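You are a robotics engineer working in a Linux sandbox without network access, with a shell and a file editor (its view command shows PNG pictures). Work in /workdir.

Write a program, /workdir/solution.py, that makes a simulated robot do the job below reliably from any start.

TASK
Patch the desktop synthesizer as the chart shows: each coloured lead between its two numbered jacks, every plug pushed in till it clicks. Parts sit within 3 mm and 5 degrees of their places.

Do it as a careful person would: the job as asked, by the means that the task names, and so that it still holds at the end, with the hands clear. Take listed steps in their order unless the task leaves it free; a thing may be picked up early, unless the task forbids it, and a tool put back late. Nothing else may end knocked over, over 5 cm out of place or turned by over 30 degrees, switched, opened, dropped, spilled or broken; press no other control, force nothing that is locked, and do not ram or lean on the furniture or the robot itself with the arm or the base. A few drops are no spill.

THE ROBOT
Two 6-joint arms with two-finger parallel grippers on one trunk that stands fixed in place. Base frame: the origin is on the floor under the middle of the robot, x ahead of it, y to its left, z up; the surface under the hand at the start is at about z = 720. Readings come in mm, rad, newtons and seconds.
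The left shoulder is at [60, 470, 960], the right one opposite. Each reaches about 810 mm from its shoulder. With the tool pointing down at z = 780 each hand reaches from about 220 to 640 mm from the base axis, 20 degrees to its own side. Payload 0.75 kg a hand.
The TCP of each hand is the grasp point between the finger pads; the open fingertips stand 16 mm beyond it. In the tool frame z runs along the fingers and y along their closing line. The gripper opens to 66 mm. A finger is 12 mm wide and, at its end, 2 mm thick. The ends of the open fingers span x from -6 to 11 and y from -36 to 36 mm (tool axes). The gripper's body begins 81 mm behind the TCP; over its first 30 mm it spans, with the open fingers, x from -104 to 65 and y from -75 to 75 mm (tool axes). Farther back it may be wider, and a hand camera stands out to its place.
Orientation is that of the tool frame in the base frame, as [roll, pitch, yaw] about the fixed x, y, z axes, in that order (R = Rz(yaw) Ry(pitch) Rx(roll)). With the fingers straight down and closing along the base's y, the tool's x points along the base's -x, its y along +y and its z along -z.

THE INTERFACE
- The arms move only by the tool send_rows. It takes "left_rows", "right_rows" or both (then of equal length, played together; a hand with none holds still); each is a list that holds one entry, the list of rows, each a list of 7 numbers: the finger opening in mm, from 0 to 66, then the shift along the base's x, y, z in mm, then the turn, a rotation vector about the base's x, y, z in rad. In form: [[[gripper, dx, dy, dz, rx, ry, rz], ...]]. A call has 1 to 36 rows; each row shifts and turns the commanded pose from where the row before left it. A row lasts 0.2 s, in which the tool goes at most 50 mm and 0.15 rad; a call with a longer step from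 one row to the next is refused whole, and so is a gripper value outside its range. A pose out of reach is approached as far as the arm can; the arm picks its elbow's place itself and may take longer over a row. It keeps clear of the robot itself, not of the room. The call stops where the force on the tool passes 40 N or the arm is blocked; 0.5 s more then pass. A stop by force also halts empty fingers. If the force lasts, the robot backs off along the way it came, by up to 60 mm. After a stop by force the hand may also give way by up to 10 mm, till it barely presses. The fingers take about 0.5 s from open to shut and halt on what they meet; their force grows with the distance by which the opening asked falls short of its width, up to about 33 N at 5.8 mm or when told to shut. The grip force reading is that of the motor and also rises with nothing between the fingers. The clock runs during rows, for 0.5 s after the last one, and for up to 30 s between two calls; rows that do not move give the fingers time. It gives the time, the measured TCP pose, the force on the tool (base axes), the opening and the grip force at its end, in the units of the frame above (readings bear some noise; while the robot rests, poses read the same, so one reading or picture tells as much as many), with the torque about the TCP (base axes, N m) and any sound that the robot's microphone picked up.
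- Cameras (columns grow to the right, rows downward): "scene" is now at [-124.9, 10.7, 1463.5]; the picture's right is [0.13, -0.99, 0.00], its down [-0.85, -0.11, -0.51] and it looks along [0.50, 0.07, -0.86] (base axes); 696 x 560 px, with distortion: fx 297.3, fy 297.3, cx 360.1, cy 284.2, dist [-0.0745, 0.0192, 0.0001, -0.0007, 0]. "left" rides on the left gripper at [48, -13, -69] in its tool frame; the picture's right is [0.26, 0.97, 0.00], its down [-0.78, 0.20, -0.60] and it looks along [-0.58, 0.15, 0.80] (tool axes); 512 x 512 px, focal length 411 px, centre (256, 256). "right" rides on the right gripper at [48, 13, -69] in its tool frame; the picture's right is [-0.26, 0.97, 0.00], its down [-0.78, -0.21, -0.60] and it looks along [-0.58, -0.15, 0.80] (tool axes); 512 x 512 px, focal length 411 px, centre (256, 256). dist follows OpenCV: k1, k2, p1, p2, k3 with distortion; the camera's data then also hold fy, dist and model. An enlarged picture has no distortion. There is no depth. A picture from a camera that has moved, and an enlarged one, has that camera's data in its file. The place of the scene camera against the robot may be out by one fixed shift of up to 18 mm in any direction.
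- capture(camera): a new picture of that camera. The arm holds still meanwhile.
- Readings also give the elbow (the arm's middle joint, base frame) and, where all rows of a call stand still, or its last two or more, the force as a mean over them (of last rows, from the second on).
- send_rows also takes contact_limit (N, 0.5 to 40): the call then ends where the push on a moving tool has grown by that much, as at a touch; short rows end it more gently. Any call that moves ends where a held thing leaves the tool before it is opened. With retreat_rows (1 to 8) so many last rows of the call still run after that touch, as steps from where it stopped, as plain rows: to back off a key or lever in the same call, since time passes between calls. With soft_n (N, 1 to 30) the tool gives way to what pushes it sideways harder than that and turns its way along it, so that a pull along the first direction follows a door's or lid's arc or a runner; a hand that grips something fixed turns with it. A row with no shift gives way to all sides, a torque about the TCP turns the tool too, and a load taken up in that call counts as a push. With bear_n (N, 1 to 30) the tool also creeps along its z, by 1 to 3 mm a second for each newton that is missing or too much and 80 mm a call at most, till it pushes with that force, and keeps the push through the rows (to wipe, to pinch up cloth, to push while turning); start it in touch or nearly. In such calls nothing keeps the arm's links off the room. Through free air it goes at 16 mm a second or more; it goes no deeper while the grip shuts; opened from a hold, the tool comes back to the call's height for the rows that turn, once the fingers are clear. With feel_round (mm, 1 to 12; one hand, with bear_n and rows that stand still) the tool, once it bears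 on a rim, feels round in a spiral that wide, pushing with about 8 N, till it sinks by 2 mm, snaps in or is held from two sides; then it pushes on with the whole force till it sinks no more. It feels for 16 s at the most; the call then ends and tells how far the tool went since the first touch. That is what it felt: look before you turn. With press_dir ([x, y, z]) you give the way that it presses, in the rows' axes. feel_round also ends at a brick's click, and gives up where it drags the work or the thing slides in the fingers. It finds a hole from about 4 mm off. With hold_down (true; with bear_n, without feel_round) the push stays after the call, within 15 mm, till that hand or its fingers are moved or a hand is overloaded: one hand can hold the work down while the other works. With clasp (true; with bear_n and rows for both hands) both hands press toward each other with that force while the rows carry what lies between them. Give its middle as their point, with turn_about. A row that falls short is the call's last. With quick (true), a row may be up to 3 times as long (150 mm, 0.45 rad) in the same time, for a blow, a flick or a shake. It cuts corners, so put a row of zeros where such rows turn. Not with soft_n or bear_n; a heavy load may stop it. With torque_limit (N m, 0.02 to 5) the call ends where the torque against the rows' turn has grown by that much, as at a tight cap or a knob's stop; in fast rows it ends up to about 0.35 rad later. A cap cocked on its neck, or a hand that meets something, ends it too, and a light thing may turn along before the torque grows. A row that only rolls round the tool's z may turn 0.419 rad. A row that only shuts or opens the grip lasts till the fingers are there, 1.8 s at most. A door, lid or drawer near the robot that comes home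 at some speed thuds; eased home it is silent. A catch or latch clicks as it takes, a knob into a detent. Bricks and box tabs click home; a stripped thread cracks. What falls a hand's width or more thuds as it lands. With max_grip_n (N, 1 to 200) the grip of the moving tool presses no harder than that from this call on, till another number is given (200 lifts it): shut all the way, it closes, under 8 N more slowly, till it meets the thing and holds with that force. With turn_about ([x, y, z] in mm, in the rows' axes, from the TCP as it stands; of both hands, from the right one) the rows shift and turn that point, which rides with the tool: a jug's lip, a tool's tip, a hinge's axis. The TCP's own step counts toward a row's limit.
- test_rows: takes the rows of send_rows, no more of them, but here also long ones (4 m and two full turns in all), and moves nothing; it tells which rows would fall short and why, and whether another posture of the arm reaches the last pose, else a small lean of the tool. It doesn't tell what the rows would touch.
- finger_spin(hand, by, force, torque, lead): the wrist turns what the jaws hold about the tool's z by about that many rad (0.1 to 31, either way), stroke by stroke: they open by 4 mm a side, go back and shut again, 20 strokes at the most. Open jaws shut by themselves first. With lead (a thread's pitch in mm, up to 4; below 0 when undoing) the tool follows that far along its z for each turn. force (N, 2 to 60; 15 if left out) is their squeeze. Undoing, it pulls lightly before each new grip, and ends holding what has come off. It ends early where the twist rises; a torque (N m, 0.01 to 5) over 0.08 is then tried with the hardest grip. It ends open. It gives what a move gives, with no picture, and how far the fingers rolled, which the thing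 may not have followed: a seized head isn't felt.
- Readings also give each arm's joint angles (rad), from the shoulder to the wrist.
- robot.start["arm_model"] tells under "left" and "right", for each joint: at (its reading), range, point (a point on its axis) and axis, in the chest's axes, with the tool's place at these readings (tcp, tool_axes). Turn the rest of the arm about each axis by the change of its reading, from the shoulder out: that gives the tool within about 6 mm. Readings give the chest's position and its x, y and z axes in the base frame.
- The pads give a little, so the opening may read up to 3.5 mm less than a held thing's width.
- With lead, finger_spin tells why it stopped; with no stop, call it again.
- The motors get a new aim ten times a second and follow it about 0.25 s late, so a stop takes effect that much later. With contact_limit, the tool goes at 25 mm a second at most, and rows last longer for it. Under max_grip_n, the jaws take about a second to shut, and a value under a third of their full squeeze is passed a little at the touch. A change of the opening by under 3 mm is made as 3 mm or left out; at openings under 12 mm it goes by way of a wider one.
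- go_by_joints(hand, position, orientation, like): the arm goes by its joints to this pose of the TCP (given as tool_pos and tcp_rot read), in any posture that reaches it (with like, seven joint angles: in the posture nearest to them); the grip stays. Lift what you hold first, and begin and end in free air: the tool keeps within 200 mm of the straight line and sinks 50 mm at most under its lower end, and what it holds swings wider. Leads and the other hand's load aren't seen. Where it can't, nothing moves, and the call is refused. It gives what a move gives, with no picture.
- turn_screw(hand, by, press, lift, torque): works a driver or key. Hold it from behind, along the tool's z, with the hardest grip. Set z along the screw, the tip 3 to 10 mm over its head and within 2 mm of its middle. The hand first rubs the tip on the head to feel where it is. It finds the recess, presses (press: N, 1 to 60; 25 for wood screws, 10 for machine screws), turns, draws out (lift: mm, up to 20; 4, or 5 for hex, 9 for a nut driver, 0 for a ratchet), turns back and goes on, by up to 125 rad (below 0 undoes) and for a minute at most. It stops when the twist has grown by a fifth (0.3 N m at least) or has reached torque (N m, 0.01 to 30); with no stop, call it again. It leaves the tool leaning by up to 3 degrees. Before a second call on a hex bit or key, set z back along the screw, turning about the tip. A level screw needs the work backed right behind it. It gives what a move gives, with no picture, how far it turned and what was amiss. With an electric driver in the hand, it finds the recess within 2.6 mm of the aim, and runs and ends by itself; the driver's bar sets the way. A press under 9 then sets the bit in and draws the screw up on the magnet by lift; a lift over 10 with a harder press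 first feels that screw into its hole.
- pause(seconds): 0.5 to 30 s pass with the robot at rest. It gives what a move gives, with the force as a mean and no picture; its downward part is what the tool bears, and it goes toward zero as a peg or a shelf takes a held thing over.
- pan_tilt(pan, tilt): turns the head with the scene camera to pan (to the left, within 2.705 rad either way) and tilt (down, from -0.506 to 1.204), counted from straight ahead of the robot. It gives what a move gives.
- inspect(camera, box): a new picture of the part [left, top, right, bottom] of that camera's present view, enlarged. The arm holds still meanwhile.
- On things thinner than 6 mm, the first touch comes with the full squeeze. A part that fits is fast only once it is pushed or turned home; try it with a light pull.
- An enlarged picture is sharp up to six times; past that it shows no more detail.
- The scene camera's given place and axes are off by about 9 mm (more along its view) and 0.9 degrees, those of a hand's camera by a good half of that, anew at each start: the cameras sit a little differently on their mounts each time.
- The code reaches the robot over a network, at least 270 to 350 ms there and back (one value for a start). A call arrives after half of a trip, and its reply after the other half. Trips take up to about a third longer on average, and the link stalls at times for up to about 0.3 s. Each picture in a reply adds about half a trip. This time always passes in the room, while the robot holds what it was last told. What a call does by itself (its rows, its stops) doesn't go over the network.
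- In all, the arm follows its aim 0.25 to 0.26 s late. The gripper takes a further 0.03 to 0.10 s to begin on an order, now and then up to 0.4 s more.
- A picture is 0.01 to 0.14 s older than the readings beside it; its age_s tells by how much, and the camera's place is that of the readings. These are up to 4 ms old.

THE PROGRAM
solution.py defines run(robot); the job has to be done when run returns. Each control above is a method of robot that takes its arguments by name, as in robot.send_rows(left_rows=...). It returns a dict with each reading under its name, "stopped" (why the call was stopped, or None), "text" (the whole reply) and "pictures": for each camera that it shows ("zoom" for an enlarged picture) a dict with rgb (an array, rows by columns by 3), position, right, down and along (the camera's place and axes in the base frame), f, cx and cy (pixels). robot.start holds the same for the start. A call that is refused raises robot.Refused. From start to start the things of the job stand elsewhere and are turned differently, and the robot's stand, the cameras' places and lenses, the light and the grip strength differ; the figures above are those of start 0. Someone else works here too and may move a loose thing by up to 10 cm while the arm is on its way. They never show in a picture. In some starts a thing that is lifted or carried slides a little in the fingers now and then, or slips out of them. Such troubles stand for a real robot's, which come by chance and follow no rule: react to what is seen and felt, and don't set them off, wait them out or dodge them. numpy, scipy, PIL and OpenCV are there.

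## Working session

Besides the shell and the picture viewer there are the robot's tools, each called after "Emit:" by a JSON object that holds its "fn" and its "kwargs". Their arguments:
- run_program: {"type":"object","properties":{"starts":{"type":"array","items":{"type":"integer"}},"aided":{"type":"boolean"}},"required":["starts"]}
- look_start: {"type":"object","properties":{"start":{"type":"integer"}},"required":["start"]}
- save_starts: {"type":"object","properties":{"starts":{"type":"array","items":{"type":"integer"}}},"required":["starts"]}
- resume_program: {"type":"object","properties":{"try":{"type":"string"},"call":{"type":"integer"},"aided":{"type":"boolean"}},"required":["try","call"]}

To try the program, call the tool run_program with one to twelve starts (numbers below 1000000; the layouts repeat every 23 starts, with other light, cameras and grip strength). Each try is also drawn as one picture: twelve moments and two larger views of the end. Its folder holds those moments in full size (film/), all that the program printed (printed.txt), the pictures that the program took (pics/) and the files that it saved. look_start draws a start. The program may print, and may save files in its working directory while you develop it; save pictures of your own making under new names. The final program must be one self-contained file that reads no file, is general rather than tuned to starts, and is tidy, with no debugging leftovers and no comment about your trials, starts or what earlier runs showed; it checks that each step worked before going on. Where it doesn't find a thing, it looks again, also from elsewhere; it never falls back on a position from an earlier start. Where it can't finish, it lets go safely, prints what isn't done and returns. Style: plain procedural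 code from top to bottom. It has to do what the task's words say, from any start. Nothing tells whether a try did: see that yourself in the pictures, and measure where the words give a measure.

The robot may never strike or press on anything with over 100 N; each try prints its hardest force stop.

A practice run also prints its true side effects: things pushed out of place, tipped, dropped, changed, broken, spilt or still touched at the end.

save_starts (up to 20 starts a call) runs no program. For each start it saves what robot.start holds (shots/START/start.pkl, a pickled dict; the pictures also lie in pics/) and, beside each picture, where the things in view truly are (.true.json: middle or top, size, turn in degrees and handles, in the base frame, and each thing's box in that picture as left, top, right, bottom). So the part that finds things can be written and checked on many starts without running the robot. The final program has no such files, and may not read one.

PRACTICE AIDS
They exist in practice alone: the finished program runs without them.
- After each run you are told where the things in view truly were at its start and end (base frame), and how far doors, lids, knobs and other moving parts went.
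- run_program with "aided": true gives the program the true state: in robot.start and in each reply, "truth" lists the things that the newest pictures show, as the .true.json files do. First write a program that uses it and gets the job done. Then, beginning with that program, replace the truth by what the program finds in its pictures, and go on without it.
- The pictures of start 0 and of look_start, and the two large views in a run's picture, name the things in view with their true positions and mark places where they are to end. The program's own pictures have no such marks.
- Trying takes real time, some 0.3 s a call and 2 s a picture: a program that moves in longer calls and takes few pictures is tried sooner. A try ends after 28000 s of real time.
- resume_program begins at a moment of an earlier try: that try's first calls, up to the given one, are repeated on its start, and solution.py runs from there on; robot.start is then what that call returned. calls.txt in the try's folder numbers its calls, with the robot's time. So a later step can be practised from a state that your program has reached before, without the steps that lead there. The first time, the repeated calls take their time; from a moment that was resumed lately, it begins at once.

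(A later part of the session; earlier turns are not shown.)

Emit:
{"fn": "run_program", "kwargs": {"starts": [0], "aided": true}}

```text
start 0: the program ran to its end; ended at 109 s after 81 calls; force stops 0; side effects: none; picture: runs/012_start0/film.png
truly, at the start (base frame, mm): yellow synth plug middle [354.0, 422.0, 754.0], turned -90.0 degrees; yellow synth plug middle [354.0, 358.0, 754.0], turned -90.0 degrees; red synth plug middle [354.0, 182.0, 754.0], turned -90.0 degrees; red synth plug middle [354.0, 118.0, 754.0], turned -90.0 degrees; blue synth plug middle [354.0, 302.0, 754.0], turned -90.0 degrees; blue synth plug middle [354.0, 238.0, 754.0], turned -90.0 degrees; green synth plug middle [354.0, -58.0, 754.0], turned -90.0 degrees; green synth plug middle [354.0, -122.0, 754.0], turned -90.0 degrees; orange synth plug middle [354.0, 62.0, 754.0], turned -90.0 degrees; orange synth plug middle [354.0, -2.0, 754.0], turned -90.0 degrees; purple synth plug middle [354.0, -298.0, 754.0], turned -90.0 degrees; purple synth plug middle [354.0, -362.0, 754.0], turned -90.0 degrees; white synth plug middle [354.0, -178.0, 754.0], turned -90.0 degrees; white synth plug middle [354.0, -242.0, 754.0], turned -90.0 degrees; green synth lead middle [270.0, -90.0, 751.0]; white synth lead middle [270.0, -210.0, 751.0]
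truly, at the end (base frame, mm): yellow synth plug middle [354.0, 422.0, 754.0], turned -90.0 degrees; yellow synth plug middle [354.0, 358.0, 754.0], turned -90.0 degrees; red synth plug middle [408.0, 184.0, 777.0], turned -90.0 degrees; red synth plug middle [354.0, 117.0, 754.0], turned -93.0 degrees; blue synth plug middle [354.0, 302.0, 754.0], turned -90.0 degrees; blue synth plug middle [354.0, 238.0, 754.0], turned -90.0 degrees; green synth plug middle [354.0, -58.0, 754.0], turned -90.0 degrees; green synth plug middle [354.0, -122.0, 754.0], turned -90.0 degrees; orange synth plug middle [354.0, 62.0, 754.0], turned -90.0 degrees; orange synth plug middle [354.0, -2.0, 754.0], turned -90.0 degrees; purple synth plug middle [354.0, -298.0, 754.0], turned -90.0 degrees; purple synth plug middle [354.0, -362.0, 754.0], turned -90.0 degrees; white synth plug middle [354.0, -178.0, 754.0], turned -90.0 degrees; white synth plug middle [354.0, -242.0, 754.0], turned -90.0 degrees; red synth lead middle [301.0, 168.0, 758.0]; blue synth lead middle [269.0, 270.0, 751.0]
7]
view 7 before 5.105199542705288 after [0.31, 0.59, 0.16, 0.27, 0.15]
[ 0.36  0.33  0.11 -0.01 -0.05 -0.56  0.12  0.07 -0.21  1.1   0.61  0.3   0.42  1.61 -0.91  0.84 -0.04 -0.11  0.06]
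4
6
6
7
[-0.28 -0.5   0.52]
[-0.43  0.16 -0.28] [-5.7  6.6  6. ]
w 10.6
tip [-21.11   1.23  20.59]
[ 0.43 -1.62  1.51]
[('yellow', [354.0, 422.0, 754.0], -90.0, 90), ('yellow', [354.0, 358.0, 754.0], -90.0, 90), ('red', [387.0, 185.0, 777.0], -90.0, 90), ('red', [354.0, 117.0, 754.0], -90.0, 90), ('blue', [354.0, 302.0, 754.0], -90.0, 90), ('blue', [354.0, 238.0, 754.0], -90.0, 90), ('green', [354.0, -58.0, 754.0], -90.0, 90), ('green', [354.0, -122.0, 754.0], -90.0, 90), ('orange', [354.0, 62.0, 754.0], -90.0, 90), ('orange', [354.0, -2.0, 754.0], -90.0, 90), ('purple', [354.0, -298.0, 754.0], -90.0, 90), ('purple', [354.0, -362.0, 754.0], -90.0, 90), ('white', [354.0, -178.0, 754.0], -90.0, 90), ('white', [354.0, -242.0, 754.0], -90.0, 90)]
[ 0.35 -0.95  1.57]
0 [-3.23  1.1  -1.45] [-4.1  3.4 -2.3] [ 6.71 -2.97  4.11] {}
1 [-0.92  1.04 -0.45] [-4.7  5.1 -1.9] [ 6.41 -2.97  3.11] {}
2 [-0.43  0.99 -0.07] [-6.8  5.7 -1.7] [ 7.91 -2.97  2.71] {}
3 [-0.35  0.94 -0.1 ] [-10.2   8.7   1.9] [ 9.81 -2.87  2.71] {}
4 [ 1.23  0.63 -0.25] [-11.7  10.    2.1] [10.21 -2.47  2.81] {}
5 [ 2.3   0.67 -0.4 ] [-13.4  11.4   4.2] [11.11 -2.47  2.91] {}
6 [ 2.58  0.72 -0.45] [-12.2  10.4   1.8] [12.81 -2.57  2.91] {}
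7 [ 5.18  0.9  -0.35] [-14.   11.2   2. ] [12.21 -2.67  2.81] {}
8 [ 5.67  0.68 -0.48] [-16.6  12.5   3.4] [13.71 -2.47  2.91] {}
9 [ 6.34  0.67 -0.63] [-18.2  13.    5.1] [15.01 -2.47  3.01] {}
10 [ 6.82  0.69 -0.68] [-18.9  14.    7.3] [16.51 -2.47  3.01] {}
11 [ 7.59  0.48 -0.83] [-21.2  15.8   7.5] [17.71 -2.27  3.11] {}
12 [ 7.95  0.49 -1.5 ] [-24.3  17.2   9.5] [19.31 -2.17  3.71] {}
13 [ 8.19  0.51 -2.3 ] [-25.5  17.5  10.7] [21.01 -2.17  4.41] {}
[('yellow', [354.0, 422.0, 754.0], -90.0, 90), ('yellow', [354.0, 358.0, 754.0], -90.0, 90), ('red', [407.0, 184.0, 777.0], -89.0, 93), ('red', [354.0, 116.0, 754.0], -93.0, 90), ('blue', [354.0, 302.0, 754.0], -90.0, 90), ('blue', [354.0, 238.0, 754.0], -90.0, 90), ('green', [354.0, -58.0, 754.0], -90.0, 90), ('green', [354.0, -122.0, 754.0], -90.0, 90), ('orange', [354.0, 62.0, 754.0], -90.0, 90), ('orange', [354.0, -2.0, 754.0], -90.0, 90), ('purple', [354.0, -298.0, 754.0], -90.0, 90), ('purple', [354.0, -362.0, 754.0], -90.0, 90), ('white', [354.0, -178.0, 754.0], -90.0, 90), ('white', [354.0, -242.0, 754.0], -90.0, 90)]
```

```bash
cd /workdir; cat $(ls -d runs/* | tail -1)/printed.txt | head -24
```

```text
first 9
mount [-3.85 -2.42  3.29] 0.8680555555555556
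view 6 before 1.012051798399071 after [0.1, 0.15]
view 8 before 1.5783315673190166 after [0.11, 0.15, 0.12]
view 8 before 3.0424727909908302 after [0.17, 0.27, 0.14, 0.27]
view 7 before 5.105199542705288 after [0.31, 0.59, 0.16, 0.27, 0.15]
[ 0.36  0.33  0.11 -0.01 -0.05 -0.56  0.12  0.07 -0.21  1.1   0.61  0.3   0.42  1.61 -0.91  0.84 -0.04 -0.11  0.06]
4
6
6
7
[-0.28 -0.5   0.52]
[-0.43  0.16 -0.28] [-5.7  6.6  6. ]
w 10.6
tip [-21.11   1.23  20.59]
[ 0.43 -1.62  1.51]
[('yellow', [354.0, 422.0, 754.0], -90.0, 90), ('yellow', [354.0, 358.0, 754.0], -90.0, 90), ('red', [387.0, 185.0, 777.0], -90.0, 90), ('red', [354.0, 117.0, 754.0], -90.0, 90), ('blue', [354.0, 302.0, 754.0], -90.0, 90), ('blue', [354.0, 238.0, 754.0], -90.0, 90), ('green', [354.0, -58.0, 754.0], -90.0, 90), ('green', [354.0, -122.0, 754.0], -90.0, 90), ('orange', [354.0, 62.0, 754.0], -90.0, 90), ('orange', [354.0, -2.0, 754.0], -90.0, 90), ('purple', [354.0, -298.0, 754.0], -90.0, 90), ('purple', [354.0, -362.0, 754.0], -90.0, 90), ('white', [354.0, -178.0, 754.0], -90.0, 90), ('white', [354.0, -242.0, 754.0], -90.0, 90)]
[ 0.35 -0.95  1.57]
0 [-3.23  1.1  -1.45] [-4.1  3.4 -2.3] [ 6.71 -2.97  4.11] {}
1 [-0.92  1.04 -0.45] [-4.7  5.1 -1.9] [ 6.41 -2.97  3.11] {}
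2 [-0.43  0.99 -0.07] [-6.8  5.7 -1.7] [ 7.91 -2.97  2.71] {}
3 [-0.35  0.94 -0.1 ] [-10.2   8.7   1.9] [ 9.81 -2.87  2.71] {}
4 [ 1.23  0.63 -0.25] [-11.7  10.    2.1] [10.21 -2.47  2.81] {}
5 [ 2.3   0.67 -0.4 ] [-13.4  11.4   4.2] [11.11 -2.47  2.91] {}
```

```bash
cd /workdir && ls -la . src dev && cat src/_head.py src/a_geometry.py
```

```text
.:
total 52
drwxr-xr-x  8 agent agent  4096 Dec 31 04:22 .
drwxr-xr-x 22 root  root   4096 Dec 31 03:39 ..
drwxr-xr-x  2 agent agent  4096 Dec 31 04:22 dev
drwxr-xr-x  2 agent agent  4096 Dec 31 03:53 pics
drwxr-xr-x 16 agent agent  4096 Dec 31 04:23 runs
drwxr-xr-x 28 agent agent  4096 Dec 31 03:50 shots
-rw-r--r--  1 agent agent 19787 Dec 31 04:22 solution.py
drwxr-xr-x  2 agent agent  4096 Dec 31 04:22 src
drwxr-xr-x  3 agent agent  4096 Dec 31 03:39 start0

dev:
total 436
drwxr-xr-x 2 agent agent   4096 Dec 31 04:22 .
drwxr-xr-x 8 agent agent   4096 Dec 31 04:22 ..
-rw-r--r-- 1 agent agent   1991 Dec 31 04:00 ba.py
-rw-r--r-- 1 agent agent   2312 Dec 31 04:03 ba2.py
-rw-r--r-- 1 agent agent    811 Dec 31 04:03 ba3.pkl
-rw-r--r-- 1 agent agent   2211 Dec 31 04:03 ba3.py
-rw-r--r-- 1 agent agent   1842 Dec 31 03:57 base.py
-rw-r--r-- 1 agent agent 353333 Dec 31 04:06 cal.pkl
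-rw-r--r-- 1 agent agent    558 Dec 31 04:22 dbg.py
-rw-r--r-- 1 agent agent    484 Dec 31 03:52 e1.py
-rw-r--r-- 1 agent agent    855 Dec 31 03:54 e2.py
-rw-r--r-- 1 agent agent    648 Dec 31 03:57 e3.py
-rw-r--r-- 1 agent agent   1213 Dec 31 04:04 e4.py
-rw-r--r-- 1 agent agent   1709 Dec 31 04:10 e5.py
-rw-r--r-- 1 agent agent   1546 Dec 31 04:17 e6.py
-rw-r--r-- 1 agent agent   2890 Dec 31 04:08 fing.py
-rw-r--r-- 1 agent agent   2745 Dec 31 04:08 fing2.py
-rw-r--r-- 1 agent agent   2428 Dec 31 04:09 fing3.py
-rw-r--r-- 1 agent agent   3561 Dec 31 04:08 geo.py
-rw-r--r-- 1 agent agent   2776 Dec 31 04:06 kin.py
-rw-r--r-- 1 agent agent   1772 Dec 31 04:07 kin2.py
-rw-r--r-- 1 agent agent    892 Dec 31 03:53 mont.py
-rw-r--r-- 1 agent agent   3040 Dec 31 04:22 t1.py

src:
total 36
drwxr-xr-x 2 agent agent 4096 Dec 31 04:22 .
drwxr-xr-x 8 agent agent 4096 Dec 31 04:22 ..
-rw-r--r-- 1 agent agent  818 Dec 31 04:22 _head.py
-rw-r--r-- 1 agent agent 4391 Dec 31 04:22 a_geometry.py
-rw-r--r-- 1 agent agent 6260 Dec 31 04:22 b_arm.py
-rw-r--r-- 1 agent agent 4720 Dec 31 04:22 c_calib.py
import cv2
import numpy as np
from scipy.optimize import least_squares
from scipy.spatial.transform import Rotation

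# The synthesizer, in its own frame: 16 jack rings on the front and a number disc on top above each.
JACK_HEIGHT = 30.0
JACKS = np.array([[0.0, (7.5 - k) * 28.0, 0.0] for k in range(16)])
MARKS = np.vstack([JACKS, JACKS + [12.1, 0, 24.7]])
MARK_SIZES = np.repeat([12.0, 21.4], 16)

# The hand, in the tool frame: the outline of one fingertip at zero opening.
FINGER_OUTLINE = np.array([[11.0, 12.5, -8], [6.1, 1.45, 16.5], [6.35, -0.2, 16], [-3.45, -0.25, 16], [-12.45, 2.3, -8]])
PITCH = np.radians(20)

# Likely sizes of an arm's errors: joint offsets, sag, base shift, tool shift, tool turn.
ERROR_SIZES = np.r_[0.02, 0.02, 0.02, 0.05, 0.04, 0.07, [0.01] * 4, [10.0] * 3, [2.0] * 3, [0.007] * 3]


# ---------------------------------------------------------------- geometry and pictures

def turn(vector):
    return cv2.Rodrigues(np.asarray(vector, float))[0]


def turn_to(new, old):
    return Rotation.from_matrix(new @ old.T).as_rotvec()


def unit(v):
    return v / np.maximum(np.linalg.norm(v, axis=-1, keepdims=True), 1e-9)


def nearest_rotation(matrix):
    u, _, v = np.linalg.svd(matrix)
    return u @ v


def heading(yaw):
    return np.array([np.cos(yaw), np.sin(yaw), 0.0])


def camera_of(picture):
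    """A camera is a dict: place t, axes R, focal length f, centre c and its picture."""
    axes = np.column_stack([picture["right"], picture["down"], picture["along"]])
    return {"t": np.array(picture["position"], float), "R": nearest_rotation(axes), "f": picture["f"],
            "c": np.array([picture["cx"], picture["cy"]]) - 0.5, "rgb": np.ascontiguousarray(picture["rgb"])}


def nudged(cam, change):
    return dict(cam, t=cam["t"] + change[:3], R=turn(change[3:6]) @ cam["R"])


def depth_of(cam, points):
    return (points - cam["t"]) @ cam["R"][:, 2]


def project(cam, points):
    local = (points - cam["t"]) @ cam["R"]
    return local[..., :2] / np.maximum(local[..., 2:], 1.0) * cam["f"] + cam["c"]


def rays_of(cam, pixels):
    flat = (np.asarray(pixels, float) - cam["c"]) / cam["f"]
    return np.concatenate([flat, np.ones_like(flat[..., :1])], -1) @ cam["R"].T


def on_level(cam, pixels, z):
    rays = rays_of(cam, pixels)
    return cam["t"] + rays * (z - cam["t"][2]) / np.minimum(rays[..., 2:], -1e-3)


def in_picture(cam, pixels, margin=3):
    size = np.array(cam["rgb"].shape[1::-1])
    return ((pixels >= margin) & (pixels < size - margin)).all(-1)


def sample(image, pixels):
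    """Values of an image at sub-pixel places; the last axis of the result holds the channels."""
    flat = pixels.reshape(-1, 2).astype(np.float32)
    grid = np.zeros((len(flat) // 1024 + 1, 1024, 2), np.float32)
    grid.reshape(-1, 2)[:len(flat)] = flat
    values = cv2.remap(image, grid, None, cv2.INTER_LINEAR, borderMode=cv2.BORDER_REPLICATE)
    return values.reshape(grid.size // 2, -1)[:len(flat)].reshape(*pixels.shape[:-1], -1)


def smooth(cam, sigma=0.8):
    return cv2.GaussianBlur(cam["rgb"].astype(np.float32), (0, 0), sigma)


def find_edges(image, pixels, normals, reach, falling=False):
    """Offset along each normal to the best edge near the pixel, and that edge's strength."""
    steps = np.arange(-reach - 1, reach + 1.01, 0.5)
    values = sample(image, pixels[:, None] + steps[:, None] * normals[:, None])
    slope, steps = values[:, 2:] - values[:, :-2], steps[1:-1]
    strength = np.maximum(-slope[..., 0], 0) if falling else np.linalg.norm(slope, axis=2)
    best = np.argmax((strength * np.exp(-0.5 * (steps / reach) ** 2))[:, 1:-1], 1) + 1
    before, peak, after = (strength[np.arange(len(best)), best + k] for k in (-1, 0, 1))
    shift = np.clip(0.5 * (before - after) / np.minimum(before - 2 * peak + after, -1e-6), -1, 1)
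    return steps[best] + 0.5 * shift, np.where(peak >= np.maximum(before, after), peak, 0)


def find_ovals(rgb):
    """Bright ovals with something dark inside (jack rings, number discs): column, row, long diameter."""
    grey = cv2.GaussianBlur(rgb.min(2), (0, 0), 0.7)
    found = []
    for level in (25, 35, 50, 70, 95, 125, 160, 195, 225):
        contours, tree = cv2.findContours((grey > level).astype(np.uint8), cv2.RETR_CCOMP, cv2.CHAIN_APPROX_NONE)
        for contour, links in zip(contours, tree[0] if contours else []):
            if links[3] >= 0 or links[2] < 0 or not 16 < len(contour) < 1500:
                continue
            centre, size, angle = cv2.fitEllipse(contour)
            if not min(size) > 4:
                continue
            local = (contour[:, 0] - centre) @ turn([0, 0, np.radians(angle)])[:2, :2] / size * 2
            error = np.sqrt(np.mean((np.linalg.norm(local, axis=1) - 1) ** 2) * size[0] * size[1]) / 2
            if error < 0.42 + 0.004 * max(size):
                found.append([*centre, max(size) + 1, error])
    found = np.array(sorted(found, key=lambda oval: oval[3])).reshape(-1, 4)
    ovals = []
    while len(found):
        same = np.linalg.norm(found[:, :2] - found[0, :2], axis=1) < found[0, 2] / 4
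        ovals.append(np.median(found[same, :3], 0))
        found = found[~same]
    return np.array(ovals).reshape(-1, 3)
```

```bash
cd /workdir && cat src/b_arm.py src/c_calib.py
```

```text
# ---------------------------------------------------------------- the arms

def make_arm(robot, hand):
    start, joints = robot.start, [0, 1, 3, 4, 5, 6]
    model = start["arm_model"][hand]
    chest = np.array(start["chest position"], float)
    arm = {"robot": robot, "hand": hand, "side": 1 if hand == "left" else -1,
           "at": np.array(model["at"])[joints], "range": np.array(model["range"])[joints],
           "points": np.array(model["point"])[joints] + chest, "axes": unit(np.array(model["axis"])[joints]),
           "tcp": np.array(model["tcp"]) + chest, "tool": nearest_rotation(np.array(model["tool_axes"]).T),
           "errors": np.zeros(len(ERROR_SIZES)), "views": [], "slack": np.zeros(6), "opening": 66.0}
    take_readings(arm, start)
    cam = camera_of(start["pictures"][hand])
    place, axes = arm["read"]
    arm["mount"] = {"t": axes.T @ (cam["t"] - place), "R": axes.T @ cam["R"]}
    return arm


def chain(arm, q):
    """Place and axes of the tool at joint angles q, and the Jacobian there."""
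    axes, shift, pivots, spins = np.eye(3), np.zeros(3), [], []
    for point, axis, angle in zip(arm["points"], arm["axes"], q - arm["at"]):
        pivots.append(axes @ point + shift)
        spins.append(axes @ axis)
        axes = axes @ turn(axis * angle)
        shift = pivots[-1] - axes @ point
    place, spins = axes @ arm["tcp"] + shift, np.array(spins)
    return place, axes @ arm["tool"], np.vstack([np.cross(spins, place - np.array(pivots)).T, spins.T])


def true_chain(arm, q, errors=None):
    """The same with the arm's errors: joint offsets, sag under gravity, a shifted base and a shifted tool."""
    errors = arm["errors"] if errors is None else errors
    bend = errors[:6].copy()
    bend[1:5] += errors[6:10] * chain(arm, q)[2][2, 1:5] / [500, 400, 200, 200]
    place, axes, jacobian = chain(arm, q + bend)
    return place + errors[10:13] + axes @ errors[13:16], axes @ turn(errors[16:19]), jacobian


def joints_for(arm, place, axes, model=true_chain):
    """Joint angles that bring the tool to a pose, found from the present ones; None if there are none."""
    q = arm["q"].copy()
    for _ in range(60):
        now, now_axes, jacobian = model(arm, q)
        weights = np.array([1, 1, 1, 200, 200, 200])
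        miss, jacobian = np.r_[place - now, turn_to(axes, now_axes)] * weights, jacobian * weights[:, None]
        if np.abs(miss).max() < 0.02:
            return q
        step = np.linalg.solve(jacobian.T @ jacobian + 9 * np.eye(6), jacobian.T @ miss)
        q = np.clip(q + step / max(1, np.abs(step).max() / 0.3), *arm["range"].T)
    return None


def take_readings(arm, reply):
    hand = arm["hand"]
    arm["read"] = (np.array(reply[hand + "_tool_pos"], float),
                   Rotation.from_euler("xyz", reply[hand + "_tcp_rot"]).as_matrix())
    arm["q"] = np.array(reply[hand + "_joint angles"])[[0, 1, 3, 4, 5, 6]]
    exact = joints_for(arm, *arm["read"], model=chain)
    if exact is not None and np.abs(exact - arm["q"]).max() < 0.02:
        arm["q"] = exact
    arm["width"] = reply[hand + "_gripper_width"]
    arm["force"] = np.array(reply[hand + "_wrist_force"], float)


def tool_pose(arm):
    return true_chain(arm, arm["q"])[:2]


def send(arm, steps, opening=None, **options):
    """Play steps (shift and turn); 'slack' keeps track of how far the command lies ahead of the reading."""
    if opening is not None:
        arm["opening"] = opening
    place, axes = arm["read"]
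    rows = [[float(arm["opening"]), *map(float, step)] for step in steps]
    reply = arm["robot"].send_rows(**{arm["hand"] + "_rows": [rows]}, **options)
    take_readings(arm, reply)
    aim = turn(arm["slack"][3:]) @ axes
    for step in steps:
        aim = turn(step[3:]) @ aim
    ahead = arm["slack"][:3] + np.sum(steps, 0)[:3] + place - arm["read"][0]
    arm["slack"] = np.r_[ahead, turn_to(aim, arm["read"][1])]
    if reply["stopped"] or "bear_n" in options:
        arm["slack"] = np.zeros(6)
    return reply


def steps_of(change, speed):
    """A move split into rows that ease in and out; speed is in mm a row."""
    count = int(np.ceil(max(np.linalg.norm(change[:3]) / speed, np.linalg.norm(change[3:]) / 0.09, 1))) + 1
    share = np.sin(np.linspace(0, np.pi, count + 2)[1:-1]) ** 0.5
    return list(share[:, None] / share.sum() * change)


def move(arm, poses, opening=None, speed=25, **options):
    """Take the tool through true poses; returns whether it ran without a stop."""
    place, axes = arm["read"][0] + arm["slack"][:3], turn(arm["slack"][3:]) @ arm["read"][1]
    steps = []
    for pose in poses:
        q = joints_for(arm, *pose)
        if q is None:
            return False
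        goal, goal_axes, _ = chain(arm, q)
        steps += steps_of(np.r_[goal - place, turn_to(goal_axes, axes)], speed)
        place, axes = goal, goal_axes
    return not any(send(arm, steps[k:k + 36], opening, **options)["stopped"] for k in range(0, len(steps), 36))


def shift(arm, by, speed=10, **options):
    return send(arm, steps_of(np.r_[by, 0, 0, 0], speed), **options)


def set_opening(arm, opening):
    send(arm, [np.zeros(6)] * 3, opening)


def settle(arm, point, goal, tolerance, tries=10):
    """Shift the hand until a point of the tool frame is at the goal; returns what is still missing."""
    for attempt in range(tries + 1):
        place, axes = tool_pose(arm)
        miss = goal - place - axes @ point
        if (np.abs(miss) < tolerance).all() or attempt == tries:
            return miss
        shift(arm, miss)


def hand_camera(arm, box=None):
    """A new picture of the hand's camera, with its pose in the tool frame."""
    if box is None:
        picture = arm["robot"].capture(camera=arm["hand"])["pictures"][arm["hand"]]
    else:
        picture = arm["robot"].inspect(camera=arm["hand"], box=[int(v) for v in box])["pictures"]["zoom"]
    return dict(camera_of(picture), **arm["mount"])


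def in_room(cam, place, axes):
    return dict(cam, t=place + axes @ cam["t"], R=axes @ cam["R"])


def tool_axes(yaw, pitch=PITCH, roll=0.0):
    """The tool pointing down, leaning forward by pitch and rolled about its heading."""
    return turn([0, 0, yaw]) @ turn([roll, 0, 0]) @ turn([0, -pitch, 0]) @ np.diag([-1.0, 1, -1])


# ---------------------------------------------------------------- calibration

def finger_outline(width):
    """Points and directions along the outline of both open fingers, in the tool frame."""
    edge = np.r_[[0] * 16, [2] * 8, [3] * 12]
    share = np.r_[np.linspace(0.2, 0.95, 16), np.linspace(0.12, 0.88, 8), np.linspace(0.06, 0.7, 12)][:, None]
    corners = (FINGER_OUTLINE + [0, width / 2, 0]) * np.array([[[1, 1, 1]], [[1, -1, 1]]])
    along = (corners[:, edge + 1] - corners[:, edge])
    return (corners[:, edge] + share * along).reshape(-1, 3), (along * [[[-1]], [[1]]]).reshape(-1, 3)


def pixel_normals(cam, points, along):
    pixels = project(cam, points)
    return pixels, unit((project(cam, points + 0.001 * along) - pixels)[:, ::-1] * [1, -1])


def fit_mount(shots):
    """How the hand's camera really sits against the fingers, from pictures at several openings."""
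    grid = np.mgrid[-15:15.1:1.25, -15:15.1:1.25, -15:15.1:1.25].reshape(3, -1).T
    score = -0.0004 * (grid ** 2).sum(1)
    for cam, width in shots:
        points, along = finger_outline(width)
        normals = pixel_normals(cam, points, along)[1]
        light = np.log(smooth(cam, 2.5).max(2) + 20)
        pixels = project(cam, points - grid[:, None])
        score += np.minimum(sample(light, pixels + 5 * normals) - sample(light, pixels - 5 * normals), 0.6).mean((1, 2))
    change, sizes = np.r_[grid[score.argmax()], 0, 0, 0], np.array([5, 5, 5, 0.007, 0.007, 0.007])
    for reach in (8, 4, 2):
        seen = []
        for cam, width in shots:
            points, along = finger_outline(width)
            pixels, normals = pixel_normals(nudged(cam, change), points, along)
            offset, strength = find_edges(smooth(cam), pixels, normals, reach)
            good = (strength > 6) & in_picture(cam, pixels)
            seen.append((cam, points[good], (pixels + offset[:, None] * normals)[good], normals[good]))

        def misses(change):
            gaps = [((project(nudged(cam, change), points) - at) * normals).sum(1) for cam, points, at, normals in seen]
            return np.r_[np.concatenate(gaps) / (0.3 * reach), change / sizes]

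        fit = least_squares(misses, change, loss="soft_l1", x_scale=sizes)
        change = fit.x
    fitted = nudged(shots[0][0], change)
    return {"t": fitted["t"], "R": fitted["R"]}, np.sum(np.abs(fit.fun[:-6]) < 1.5) / (len(shots) * len(along))


def synth_point(synth, local):
    """From the synthesizer's frame (origin in the middle of the jack row, x into the jacks) to the room."""
    return synth["place"] + np.asarray(local, float) @ turn([0, 0, synth["yaw"]]).T


def match_marks(cam, marks, gate):
    """Pair the ovals of a picture with the synthesizer's marks, which may be seen up to gate pixels off."""
    ovals = find_ovals(cam["rgb"])
    expected = project(cam, marks)
    sizes = MARK_SIZES * cam["f"] / np.maximum(depth_of(cam, marks), 1)
    alike = np.abs(ovals[:, 2, None] / sizes - 1) < 0.25
    gaps = ovals[:, None, :2] - expected
    best = (0, np.zeros(0, int), np.zeros((0, 2)))
    for i, k in zip(*np.nonzero(alike & (np.linalg.norm(gaps, axis=2) < gate))):
        apart = np.where(alike, np.linalg.norm(gaps - gaps[i, k], axis=2), np.inf)
        paired = apart.min(1) < 3 + np.linalg.norm(ovals[:, :2] - ovals[i, :2], axis=1) * min(0.14, gate / 300)
        score = paired.sum() - 0.9 * np.linalg.norm(gaps[i, k]) / gate
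        if score > best[0]:
            best = (score, apart.argmin(1)[paired], ovals[paired, :2])
    return best[1:]


def view_misses(arm, view, errors):
    q, cam, marks, pixels = view
    gaps = (project(in_room(cam, *true_chain(arm, q, errors)[:2]), marks) - pixels) * 410 / cam["f"]
    return gaps.ravel()


def refit_arm(arm):
    """Fit the arm's errors to its views of the synthesizer; the newest view counts most."""
    weights = [0.9 ** min(age, 8) / 0.6 for age in range(len(arm["views"]))][::-1]

    def misses(scaled):
        gaps = [view_misses(arm, view, scaled * ERROR_SIZES) * w for view, w in zip(arm["views"], weights)]
        return np.concatenate([gap / (1 + (gap / 2) ** 2) ** 0.25 for gap in gaps] + [scaled])

    arm["errors"] = least_squares(misses, arm["errors"] / ERROR_SIZES, max_nfev=8).x * ERROR_SIZES


def sight_synth(arm, synth, cam, gate=14):
    """Use the rings and discs in a hand picture to improve the arm's model; returns how many were seen."""
    marks = synth_point(synth, MARKS)
    which, pixels = match_marks(in_room(cam, *tool_pose(arm)), marks, gate * cam["f"] / 410)
    if len(which) >= 2:
        arm["views"] = arm["views"][-24:] + [(arm["q"].copy(), dict(cam, rgb=None), marks[which], pixels)]
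        refit_arm(arm)
    return len(which)
```

```bash
cd /workdir && cat dev/dbg.py dev/t1.py dev/mont.py dev/geo.py; cat runs/012_start0/printed.txt; ls runs/012_start0; cat runs/012_start0/calls.txt | tail -50
```

```text
import pickle
np.set_printoptions(precision=2,suppress=True,linewidth=200)
CNT=[0]
def dump(tag,**kw):
    CNT[0]+=1; pickle.dump(kw,open('%03d_%s.pkl'%(CNT[0],tag),'wb'))
def bare(arm): return {k:v for k,v in arm.items() if k!='robot'}
def truth(robot,h='scene'):
    return [(t['name'].split()[0],t['centre'],t['yaw'],t.get('tilt')) for t in robot.capture(camera=h)['truth'] if 'plug' in t['name']]
def extra(o): return {k:v for k,v in o.items() if k not in ('text','truth','pictures','time_s') and not k.startswith(('left','right','chest','head')) and v}
def calibrate(arm,synth):
    sg=arm['side']; at=lambda *l: synth_point(synth,l)
    move(arm,[(at(-110,sg*200,130),tool_axes(0))],66)
    cam=hand_camera(arm); print('first',sight_synth(arm,synth,cam,80))
    move(arm,[(at(-110,sg*200,40),tool_axes(0,0))],66)
    shots=[(hand_camera(arm),arm['width'])]; set_opening(arm,44); shots.append((hand_camera(arm),arm['width']))
    old=arm['mount']; arm['mount'],ok=fit_mount(shots); print('mount',arm['mount']['t']-old['t'],ok)
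    arm['views']=[(q,dict(c,**arm['mount']),m,p) for q,c,m,p in arm['views']]; refit_arm(arm)
    for l,R in [((-110,sg*180,100),tool_axes(0)),((-20,sg*170,90),tool_axes(0,0)),((-60,sg*100,25),tool_axes(0,0.5)),((-40,sg*40,50),tool_axes(0,PITCH,-sg*0.2))]:
        move(arm,[(at(*l),R)],66); cam=hand_camera(arm); e=arm['errors']; n=sight_synth(arm,synth,cam,40)
        print('view',n,'before',np.abs(view_misses(arm,arm['views'][-1],e)).mean(),'after',[round(float(np.abs(view_misses(arm,v,arm['errors'])).mean()),2) for v in arm['views']])
    print(arm['errors']/ERROR_SIZES)
def run(robot):
    pl=[t['centre'] for t in robot.start['truth'] if 'plug' in t['name']]
    x0=pl[0][0]; y0=max(p[1] for p in pl)-392
    synth=dict(place=np.array([x0+71,y0,778.]),yaw=0.)
    L,Rr=make_arm(robot,'left'),make_arm(robot,'right')
    move(Rr,[(np.array([330,-380,1000.]),tool_axes(0,0))])
    arm=L; calibrate(arm,synth)
    GR=np.array([2.0,0,12.0])
    P=np.array([x0,y0+152,754.]); R=tool_axes(0)
    move(arm,[(P+[0,0,35]-R@GR,R)],24); cam=hand_camera(arm); print(sight_synth(arm,synth,cam)); dump('hover',cam=cam,arm=bare(arm))
    for k,(dp,pit) in enumerate([((30,13,45),-0.5),((10,40,30),0),((0,-20,30),0.5)]):
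        R2=tool_axes(0,pit); move(arm,[(P+dp-R2@GR,R2)],66); cam=hand_camera(arm); print(sight_synth(arm,synth,cam)); c=project(in_room(cam,*tool_pose(arm)),P)
        dump('plug',cam=hand_camera(arm,np.r_[c-100,c+100].clip(0,511)),arm=bare(arm),P=P)
    move(arm,[(P+[0,0,35]-R@GR,R),(P+[0,0,12]-R@GR,R)],24); print(settle(arm,GR,P+[0,0,10],0.7))
    print(settle(arm,GR,P,0.6),arm['force']); dump('low',cam=hand_camera(arm),arm=bare(arm))
    set_opening(arm,0); print('w',arm['width']); p,Rt=tool_pose(arm)
    tip=Rt.T@(P+[25,0,0]-p); print('tip',tip)
    dump('held',cam=hand_camera(arm,[156,60,376,280]),arm=bare(arm))
    J=synth_point(synth,JACKS[2])
    move(arm,[(p+[0,0,30],Rt),(J+[-15,0,4]-Rt@tip,Rt)],speed=10)
    print(settle(arm,tip,J+[-12,0,0],0.5)); print(truth(robot,'left'))
    dump('pre',cam=hand_camera(arm,[156,60,376,280]),arm=bare(arm))
    print(settle(arm,tip,J+[-3,0,0],0.5))
    dump('state',arm=bare(arm),tip=tip,J=J,cam=hand_camera(arm))
    for i in range(14):
        o=shift(arm,[2,0,0]); p,Rt=tool_pose(arm); print(i,p+Rt@tip-J,arm['force'],arm['slack'][:3],extra(o))
        if arm['force'][0]<-33: break
    print(truth(robot,'left')); dump('in',cam=hand_camera(arm),arm=bare(arm))
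    shift(arm,[-arm['slack'][0],0,0]); set_opening(arm,20); shift(arm,[-10,0,50]); dump('out',cam=hand_camera(arm),arm=bare(arm))
import sys,cv2,numpy as np,pickle,os
def load(f):
    if f.endswith('.pkl'):
        d=pickle.load(open(f,'rb')); return np.ascontiguousarray(d['pic']['rgb'][:,:,::-1])
    return cv2.imread(f)
def mont(files,out,cols=3,size=512,label=True):
    ims=[]
    for f in files:
        im=load(f) if isinstance(f,str) else f
        s=size/max(im.shape[:2]); im=cv2.resize(im,None,fx=s,fy=s,interpolation=cv2.INTER_AREA)
        c=np.zeros((size,size,3),np.uint8); c[:im.shape[0],:im.shape[1]]=im[:size,:size]
        if label and isinstance(f,str): cv2.putText(c,os.path.basename(f)[:-4],(4,size-6),0,0.5,(0,255,255),1)
        ims.append(c)
    while len(ims)%cols: ims.append(np.zeros_like(ims[0]))
    cv2.imwrite(out,np.vstack([np.hstack(ims[i:i+cols]) for i in range(0,len(ims),cols)]))
if __name__=='__main__':
    mont(sys.argv[3:],'/workdir/pics/v.png',int(sys.argv[1]),int(sys.argv[2]))
import numpy as np, cv2, pickle
from scipy.spatial.transform import Rotation as Rot
from scipy.optimize import least_squares
np.set_printoptions(precision=2,suppress=True,linewidth=200)
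def cam_of(pic):
    R=np.column_stack([pic['right'],pic['down'],pic['along']]); u,_,v=np.linalg.svd(R)
    return dict(R=u@v,t=np.array(pic['position'],float),f=pic['f'],c=np.array([pic['cx'],pic['cy']]))
def proj(cam,X):
    Y=(np.asarray(X)-cam['t'])@cam['R']
    return Y[...,:2]/Y[...,2:]*cam['f']+cam['c']-0.5
def moved(cam,d):
    return dict(cam,R=Rot.from_rotvec(d[3:]).as_matrix()@cam['R'],t=cam['t']+d[:3])
def sample(img,xy):
    sh=xy.shape[:-1]; m=xy.reshape(-1,xy.shape[-2],2).astype(np.float32)
    return cv2.remap(img,m[...,0],m[...,1],cv2.INTER_LINEAR,borderMode=cv2.BORDER_REPLICATE).reshape(*sh,-1)
def edges(img,p,n,reach,pol=0):
    s=np.arange(-reach-1,reach+1.01,0.5)
    v=sample(img,p[:,None]+s[None,:,None]*n[:,None])
    g=(v[:,2:]-v[:,:-2]); s=s[1:-1]
    m=np.linalg.norm(g,axis=2) if pol==0 else np.maximum(-pol*g.sum(2)/np.sqrt(g.shape[2]),0)
    k=np.argmax((m*np.exp(-0.5*(s/(reach*1.0))**2))[:,1:-1],1)+1; i=np.arange(len(k))
    a,b,c=m[i,k-1],m[i,k],m[i,k+1]
    den=a-2*b+c; o=np.where(den<-1e-6,0.5*(a-c)/np.minimum(den,-1e-6),0).clip(-1,1)
    return s[k]+0.5*o,b
def circle(c,u,v,r,n=24):
    a=np.arange(n)*2*np.pi/n
    d=np.cos(a)[:,None]*u+np.sin(a)[:,None]*v
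    return c+r*d, -np.sin(a)[:,None]*u+np.cos(a)[:,None]*v, d
def normals(cam,P,T,O):
    p=proj(cam,P); t=proj(cam,P+0.01*T)-p; o=proj(cam,P+0.01*O)-p
    n=np.column_stack([t[:,1],-t[:,0]]); n/=np.linalg.norm(n,axis=1,keepdims=True)+1e-12
    return p,n*np.sign((n*o).sum(1))[:,None]
def draw(im,p,col=(0,255,0)):
    for q in p:
        if np.all(np.abs(q)<5000): cv2.circle(im,(int(round(q[0]*16)),int(round(q[1]*16))),10,col,-1,cv2.LINE_AA,4)
def ovals(rgb,minr=4):
    g=cv2.GaussianBlur(rgb.min(2),(0,0),0.7); out=[]
    for th in (35,50,70,95,125,160,195,225):
        cs,hi=cv2.findContours((g>th).astype(np.uint8),cv2.RETR_CCOMP,cv2.CHAIN_APPROX_NONE)
        for c,h in zip(cs,hi[0] if hi is not None else []):
            if h[3]>=0 or len(c)<4*minr or len(c)>1500 or h[2]<0: continue
            (x,y),(a,b),an=cv2.fitEllipse(c)
            if min(a,b)<minr: continue
            an=np.radians(an); q=(c[:,0]-[x,y])@np.array([[np.cos(an),-np.sin(an)],[np.sin(an),np.cos(an)]])
            r=np.hypot(q[:,0]/(a/2),q[:,1]/(b/2)); e=np.sqrt(np.mean((r-1)**2))*np.sqrt(a*b)/2
            if e<0.45+0.004*max(a,b): out.append((x,y,a+1,b+1,an,e,th))
    out=np.array(out).reshape(-1,7); res=[]; used=np.zeros(len(out),bool)
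    for i in np.argsort(out[:,5]):
        if used[i]: continue
        m=np.hypot(*(out[:,:2]-out[i,:2]).T)<out[i,2]/3; used|=m
        res.append(np.median(out[m],0))
    return np.array(res).reshape(-1,7)
def outline(cam,pieces,step=4):
    """samples (piece, i, j, w) on hull edges, with points and outward normals"""
    hulls=[];rows=[]
    for k,V in enumerate(pieces):
        p=proj(cam,V); idx=cv2.convexHull(p.astype(np.float32),clockwise=False,returnPoints=False)[:,0]
        a=p[idx]; b=np.roll(a,-1,0); L=np.linalg.norm(b-a,axis=1); cum=np.r_[0,np.cumsum(L)]
        s=np.arange(step/2,cum[-1],step); e=np.searchsorted(cum,s)-1; w=(s-cum[e])/L[e]
        n=np.c_[(b-a)[:,1],-(b-a)[:,0]]/np.maximum(L,1e-9)[:,None]
        hulls.append((a,n)); rows.append((idx[e],np.roll(idx,-1)[e],w,a[e]+w[:,None]*(b-a)[e],n[e]))
    return hulls,rows
def inside(h,p,m=0):
    return (((p[:,None]-h[0][None])*h[1][None]).sum(2)<m).all(1)
first 9
mount [-3.85 -2.42  3.29] 0.8680555555555556
view 6 before 1.012051798399071 after [0.1, 0.15]
view 8 before 1.5783315673190166 after [0.11, 0.15, 0.12]
view 8 before 3.0424727909908302 after [0.17, 0.27, 0.14, 0.27]
view 7 before 5.105199542705288 after [0.31, 0.59, 0.16, 0.27, 0.15]
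[ 0.36  0.33  0.11 -0.01 -0.05 -0.56  0.12  0.07 -0.21  1.1   0.61  0.3   0.42  1.61 -0.91  0.84 -0.04 -0.11  0.06]
4
6
6
7
[-0.28 -0.5   0.52]
[-0.43  0.16 -0.28] [-5.7  6.6  6. ]
w 10.6
tip [-21.11   1.23  20.59]
[ 0.43 -1.62  1.51]
[('yellow', [354.0, 422.0, 754.0], -90.0, 90), ('yellow', [354.0, 358.0, 754.0], -90.0, 90), ('red', [387.0, 185.0, 777.0], -90.0, 90), ('red', [354.0, 117.0, 754.0], -90.0, 90), ('blue', [354.0, 302.0, 754.0], -90.0, 90), ('blue', [354.0, 238.0, 754.0], -90.0, 90), ('green', [354.0, -58.0, 754.0], -90.0, 90), ('green', [354.0, -122.0, 754.0], -90.0, 90), ('orange', [354.0, 62.0, 754.0], -90.0, 90), ('orange', [354.0, -2.0, 754.0], -90.0, 90), ('purple', [354.0, -298.0, 754.0], -90.0, 90), ('purple', [354.0, -362.0, 754.0], -90.0, 90), ('white', [354.0, -178.0, 754.0], -90.0, 90), ('white', [354.0, -242.0, 754.0], -90.0, 90)]
[ 0.35 -0.95  1.57]
0 [-3.23  1.1  -1.45] [-4.1  3.4 -2.3] [ 6.71 -2.97  4.11] {}
1 [-0.92  1.04 -0.45] [-4.7  5.1 -1.9] [ 6.41 -2.97  3.11] {}
2 [-0.43  0.99 -0.07] [-6.8  5.7 -1.7] [ 7.91 -2.97  2.71] {}
3 [-0.35  0.94 -0.1 ] [-10.2   8.7   1.9] [ 9.81 -2.87  2.71] {}
4 [ 1.23  0.63 -0.25] [-11.7  10.    2.1] [10.21 -2.47  2.81] {}
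5 [ 2.3   0.67 -0.4 ] [-13.4  11.4   4.2] [11.11 -2.47  2.91] {}
6 [ 2.58  0.72 -0.45] [-12.2  10.4   1.8] [12.81 -2.57  2.91] {}
7 [ 5.18  0.9  -0.35] [-14.   11.2   2. ] [12.21 -2.67  2.81] {}
8 [ 5.67  0.68 -0.48] [-16.6  12.5   3.4] [13.71 -2.47  2.91] {}
9 [ 6.34  0.67 -0.63] [-18.2  13.    5.1] [15.01 -2.47  3.01] {}
10 [ 6.82  0.69 -0.68] [-18.9  14.    7.3] [16.51 -2.47  3.01] {}
11 [ 7.59  0.48 -0.83] [-21.2  15.8   7.5] [17.71 -2.27  3.11] {}
12 [ 7.95  0.49 -1.5 ] [-24.3  17.2   9.5] [19.31 -2.17  3.71] {}
13 [ 8.19  0.51 -2.3 ] [-25.5  17.5  10.7] [21.01 -2.17  4.41] {}
[('yellow', [354.0, 422.0, 754.0], -90.0, 90), ('yellow', [354.0, 358.0, 754.0], -90.0, 90), ('red', [407.0, 184.0, 777.0], -89.0, 93), ('red', [354.0, 116.0, 754.0], -93.0, 90), ('blue', [354.0, 302.0, 754.0], -90.0, 90), ('blue', [354.0, 238.0, 754.0], -90.0, 90), ('green', [354.0, -58.0, 754.0], -90.0, 90), ('green', [354.0, -122.0, 754.0], -90.0, 90), ('orange', [354.0, 62.0, 754.0], -90.0, 90), ('orange', [354.0, -2.0, 754.0], -90.0, 90), ('purple', [354.0, -298.0, 754.0], -90.0, 90), ('purple', [354.0, -362.0, 754.0], -90.0, 90), ('white', [354.0, -178.0, 754.0], -90.0, 90), ('white', [354.0, -242.0, 754.0], -90.0, 90)]
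001_hover.pkl
002_plug.pkl
003_plug.pkl
004_plug.pkl
005_low.pkl
006_held.pkl
007_pre.pkl
008_state.pkl
009_in.pkl
010_out.pkl
calls.txt
film
film.png
pics
printed.txt
solution.py
32 46.1 s send_rows
33 47.5 s send_rows
34 48.8 s send_rows
35 49.2 s capture
36 51.0 s send_rows
37 51.5 s inspect
38 54.5 s send_rows
39 56.0 s send_rows
40 57.3 s send_rows
41 58.5 s send_rows
42 60.0 s send_rows
43 61.4 s send_rows
44 62.7 s send_rows
45 64.0 s send_rows
46 65.3 s send_rows
47 66.6 s send_rows
48 68.0 s send_rows
49 68.3 s capture
50 69.0 s inspect
51 70.4 s send_rows
52 71.8 s send_rows
53 73.1 s send_rows
54 74.4 s send_rows
55 75.9 s send_rows
56 77.1 s send_rows
57 78.4 s send_rows
58 79.7 s send_rows
59 81.0 s send_rows
60 82.3 s send_rows
61 82.7 s capture
62 84.1 s send_rows
63 85.5 s send_rows
64 86.7 s send_rows
65 88.2 s send_rows
66 89.6 s send_rows
67 90.9 s send_rows
68 92.4 s send_rows
69 93.6 s send_rows
70 94.9 s send_rows
71 96.3 s send_rows
72 97.6 s send_rows
73 99.0 s send_rows
74 100.2 s send_rows
75 101.5 s send_rows
76 102.0 s capture
77 102.5 s capture
78 104.4 s send_rows
79 106.2 s send_rows
80 108.5 s send_rows
81 109.0 s capture
```

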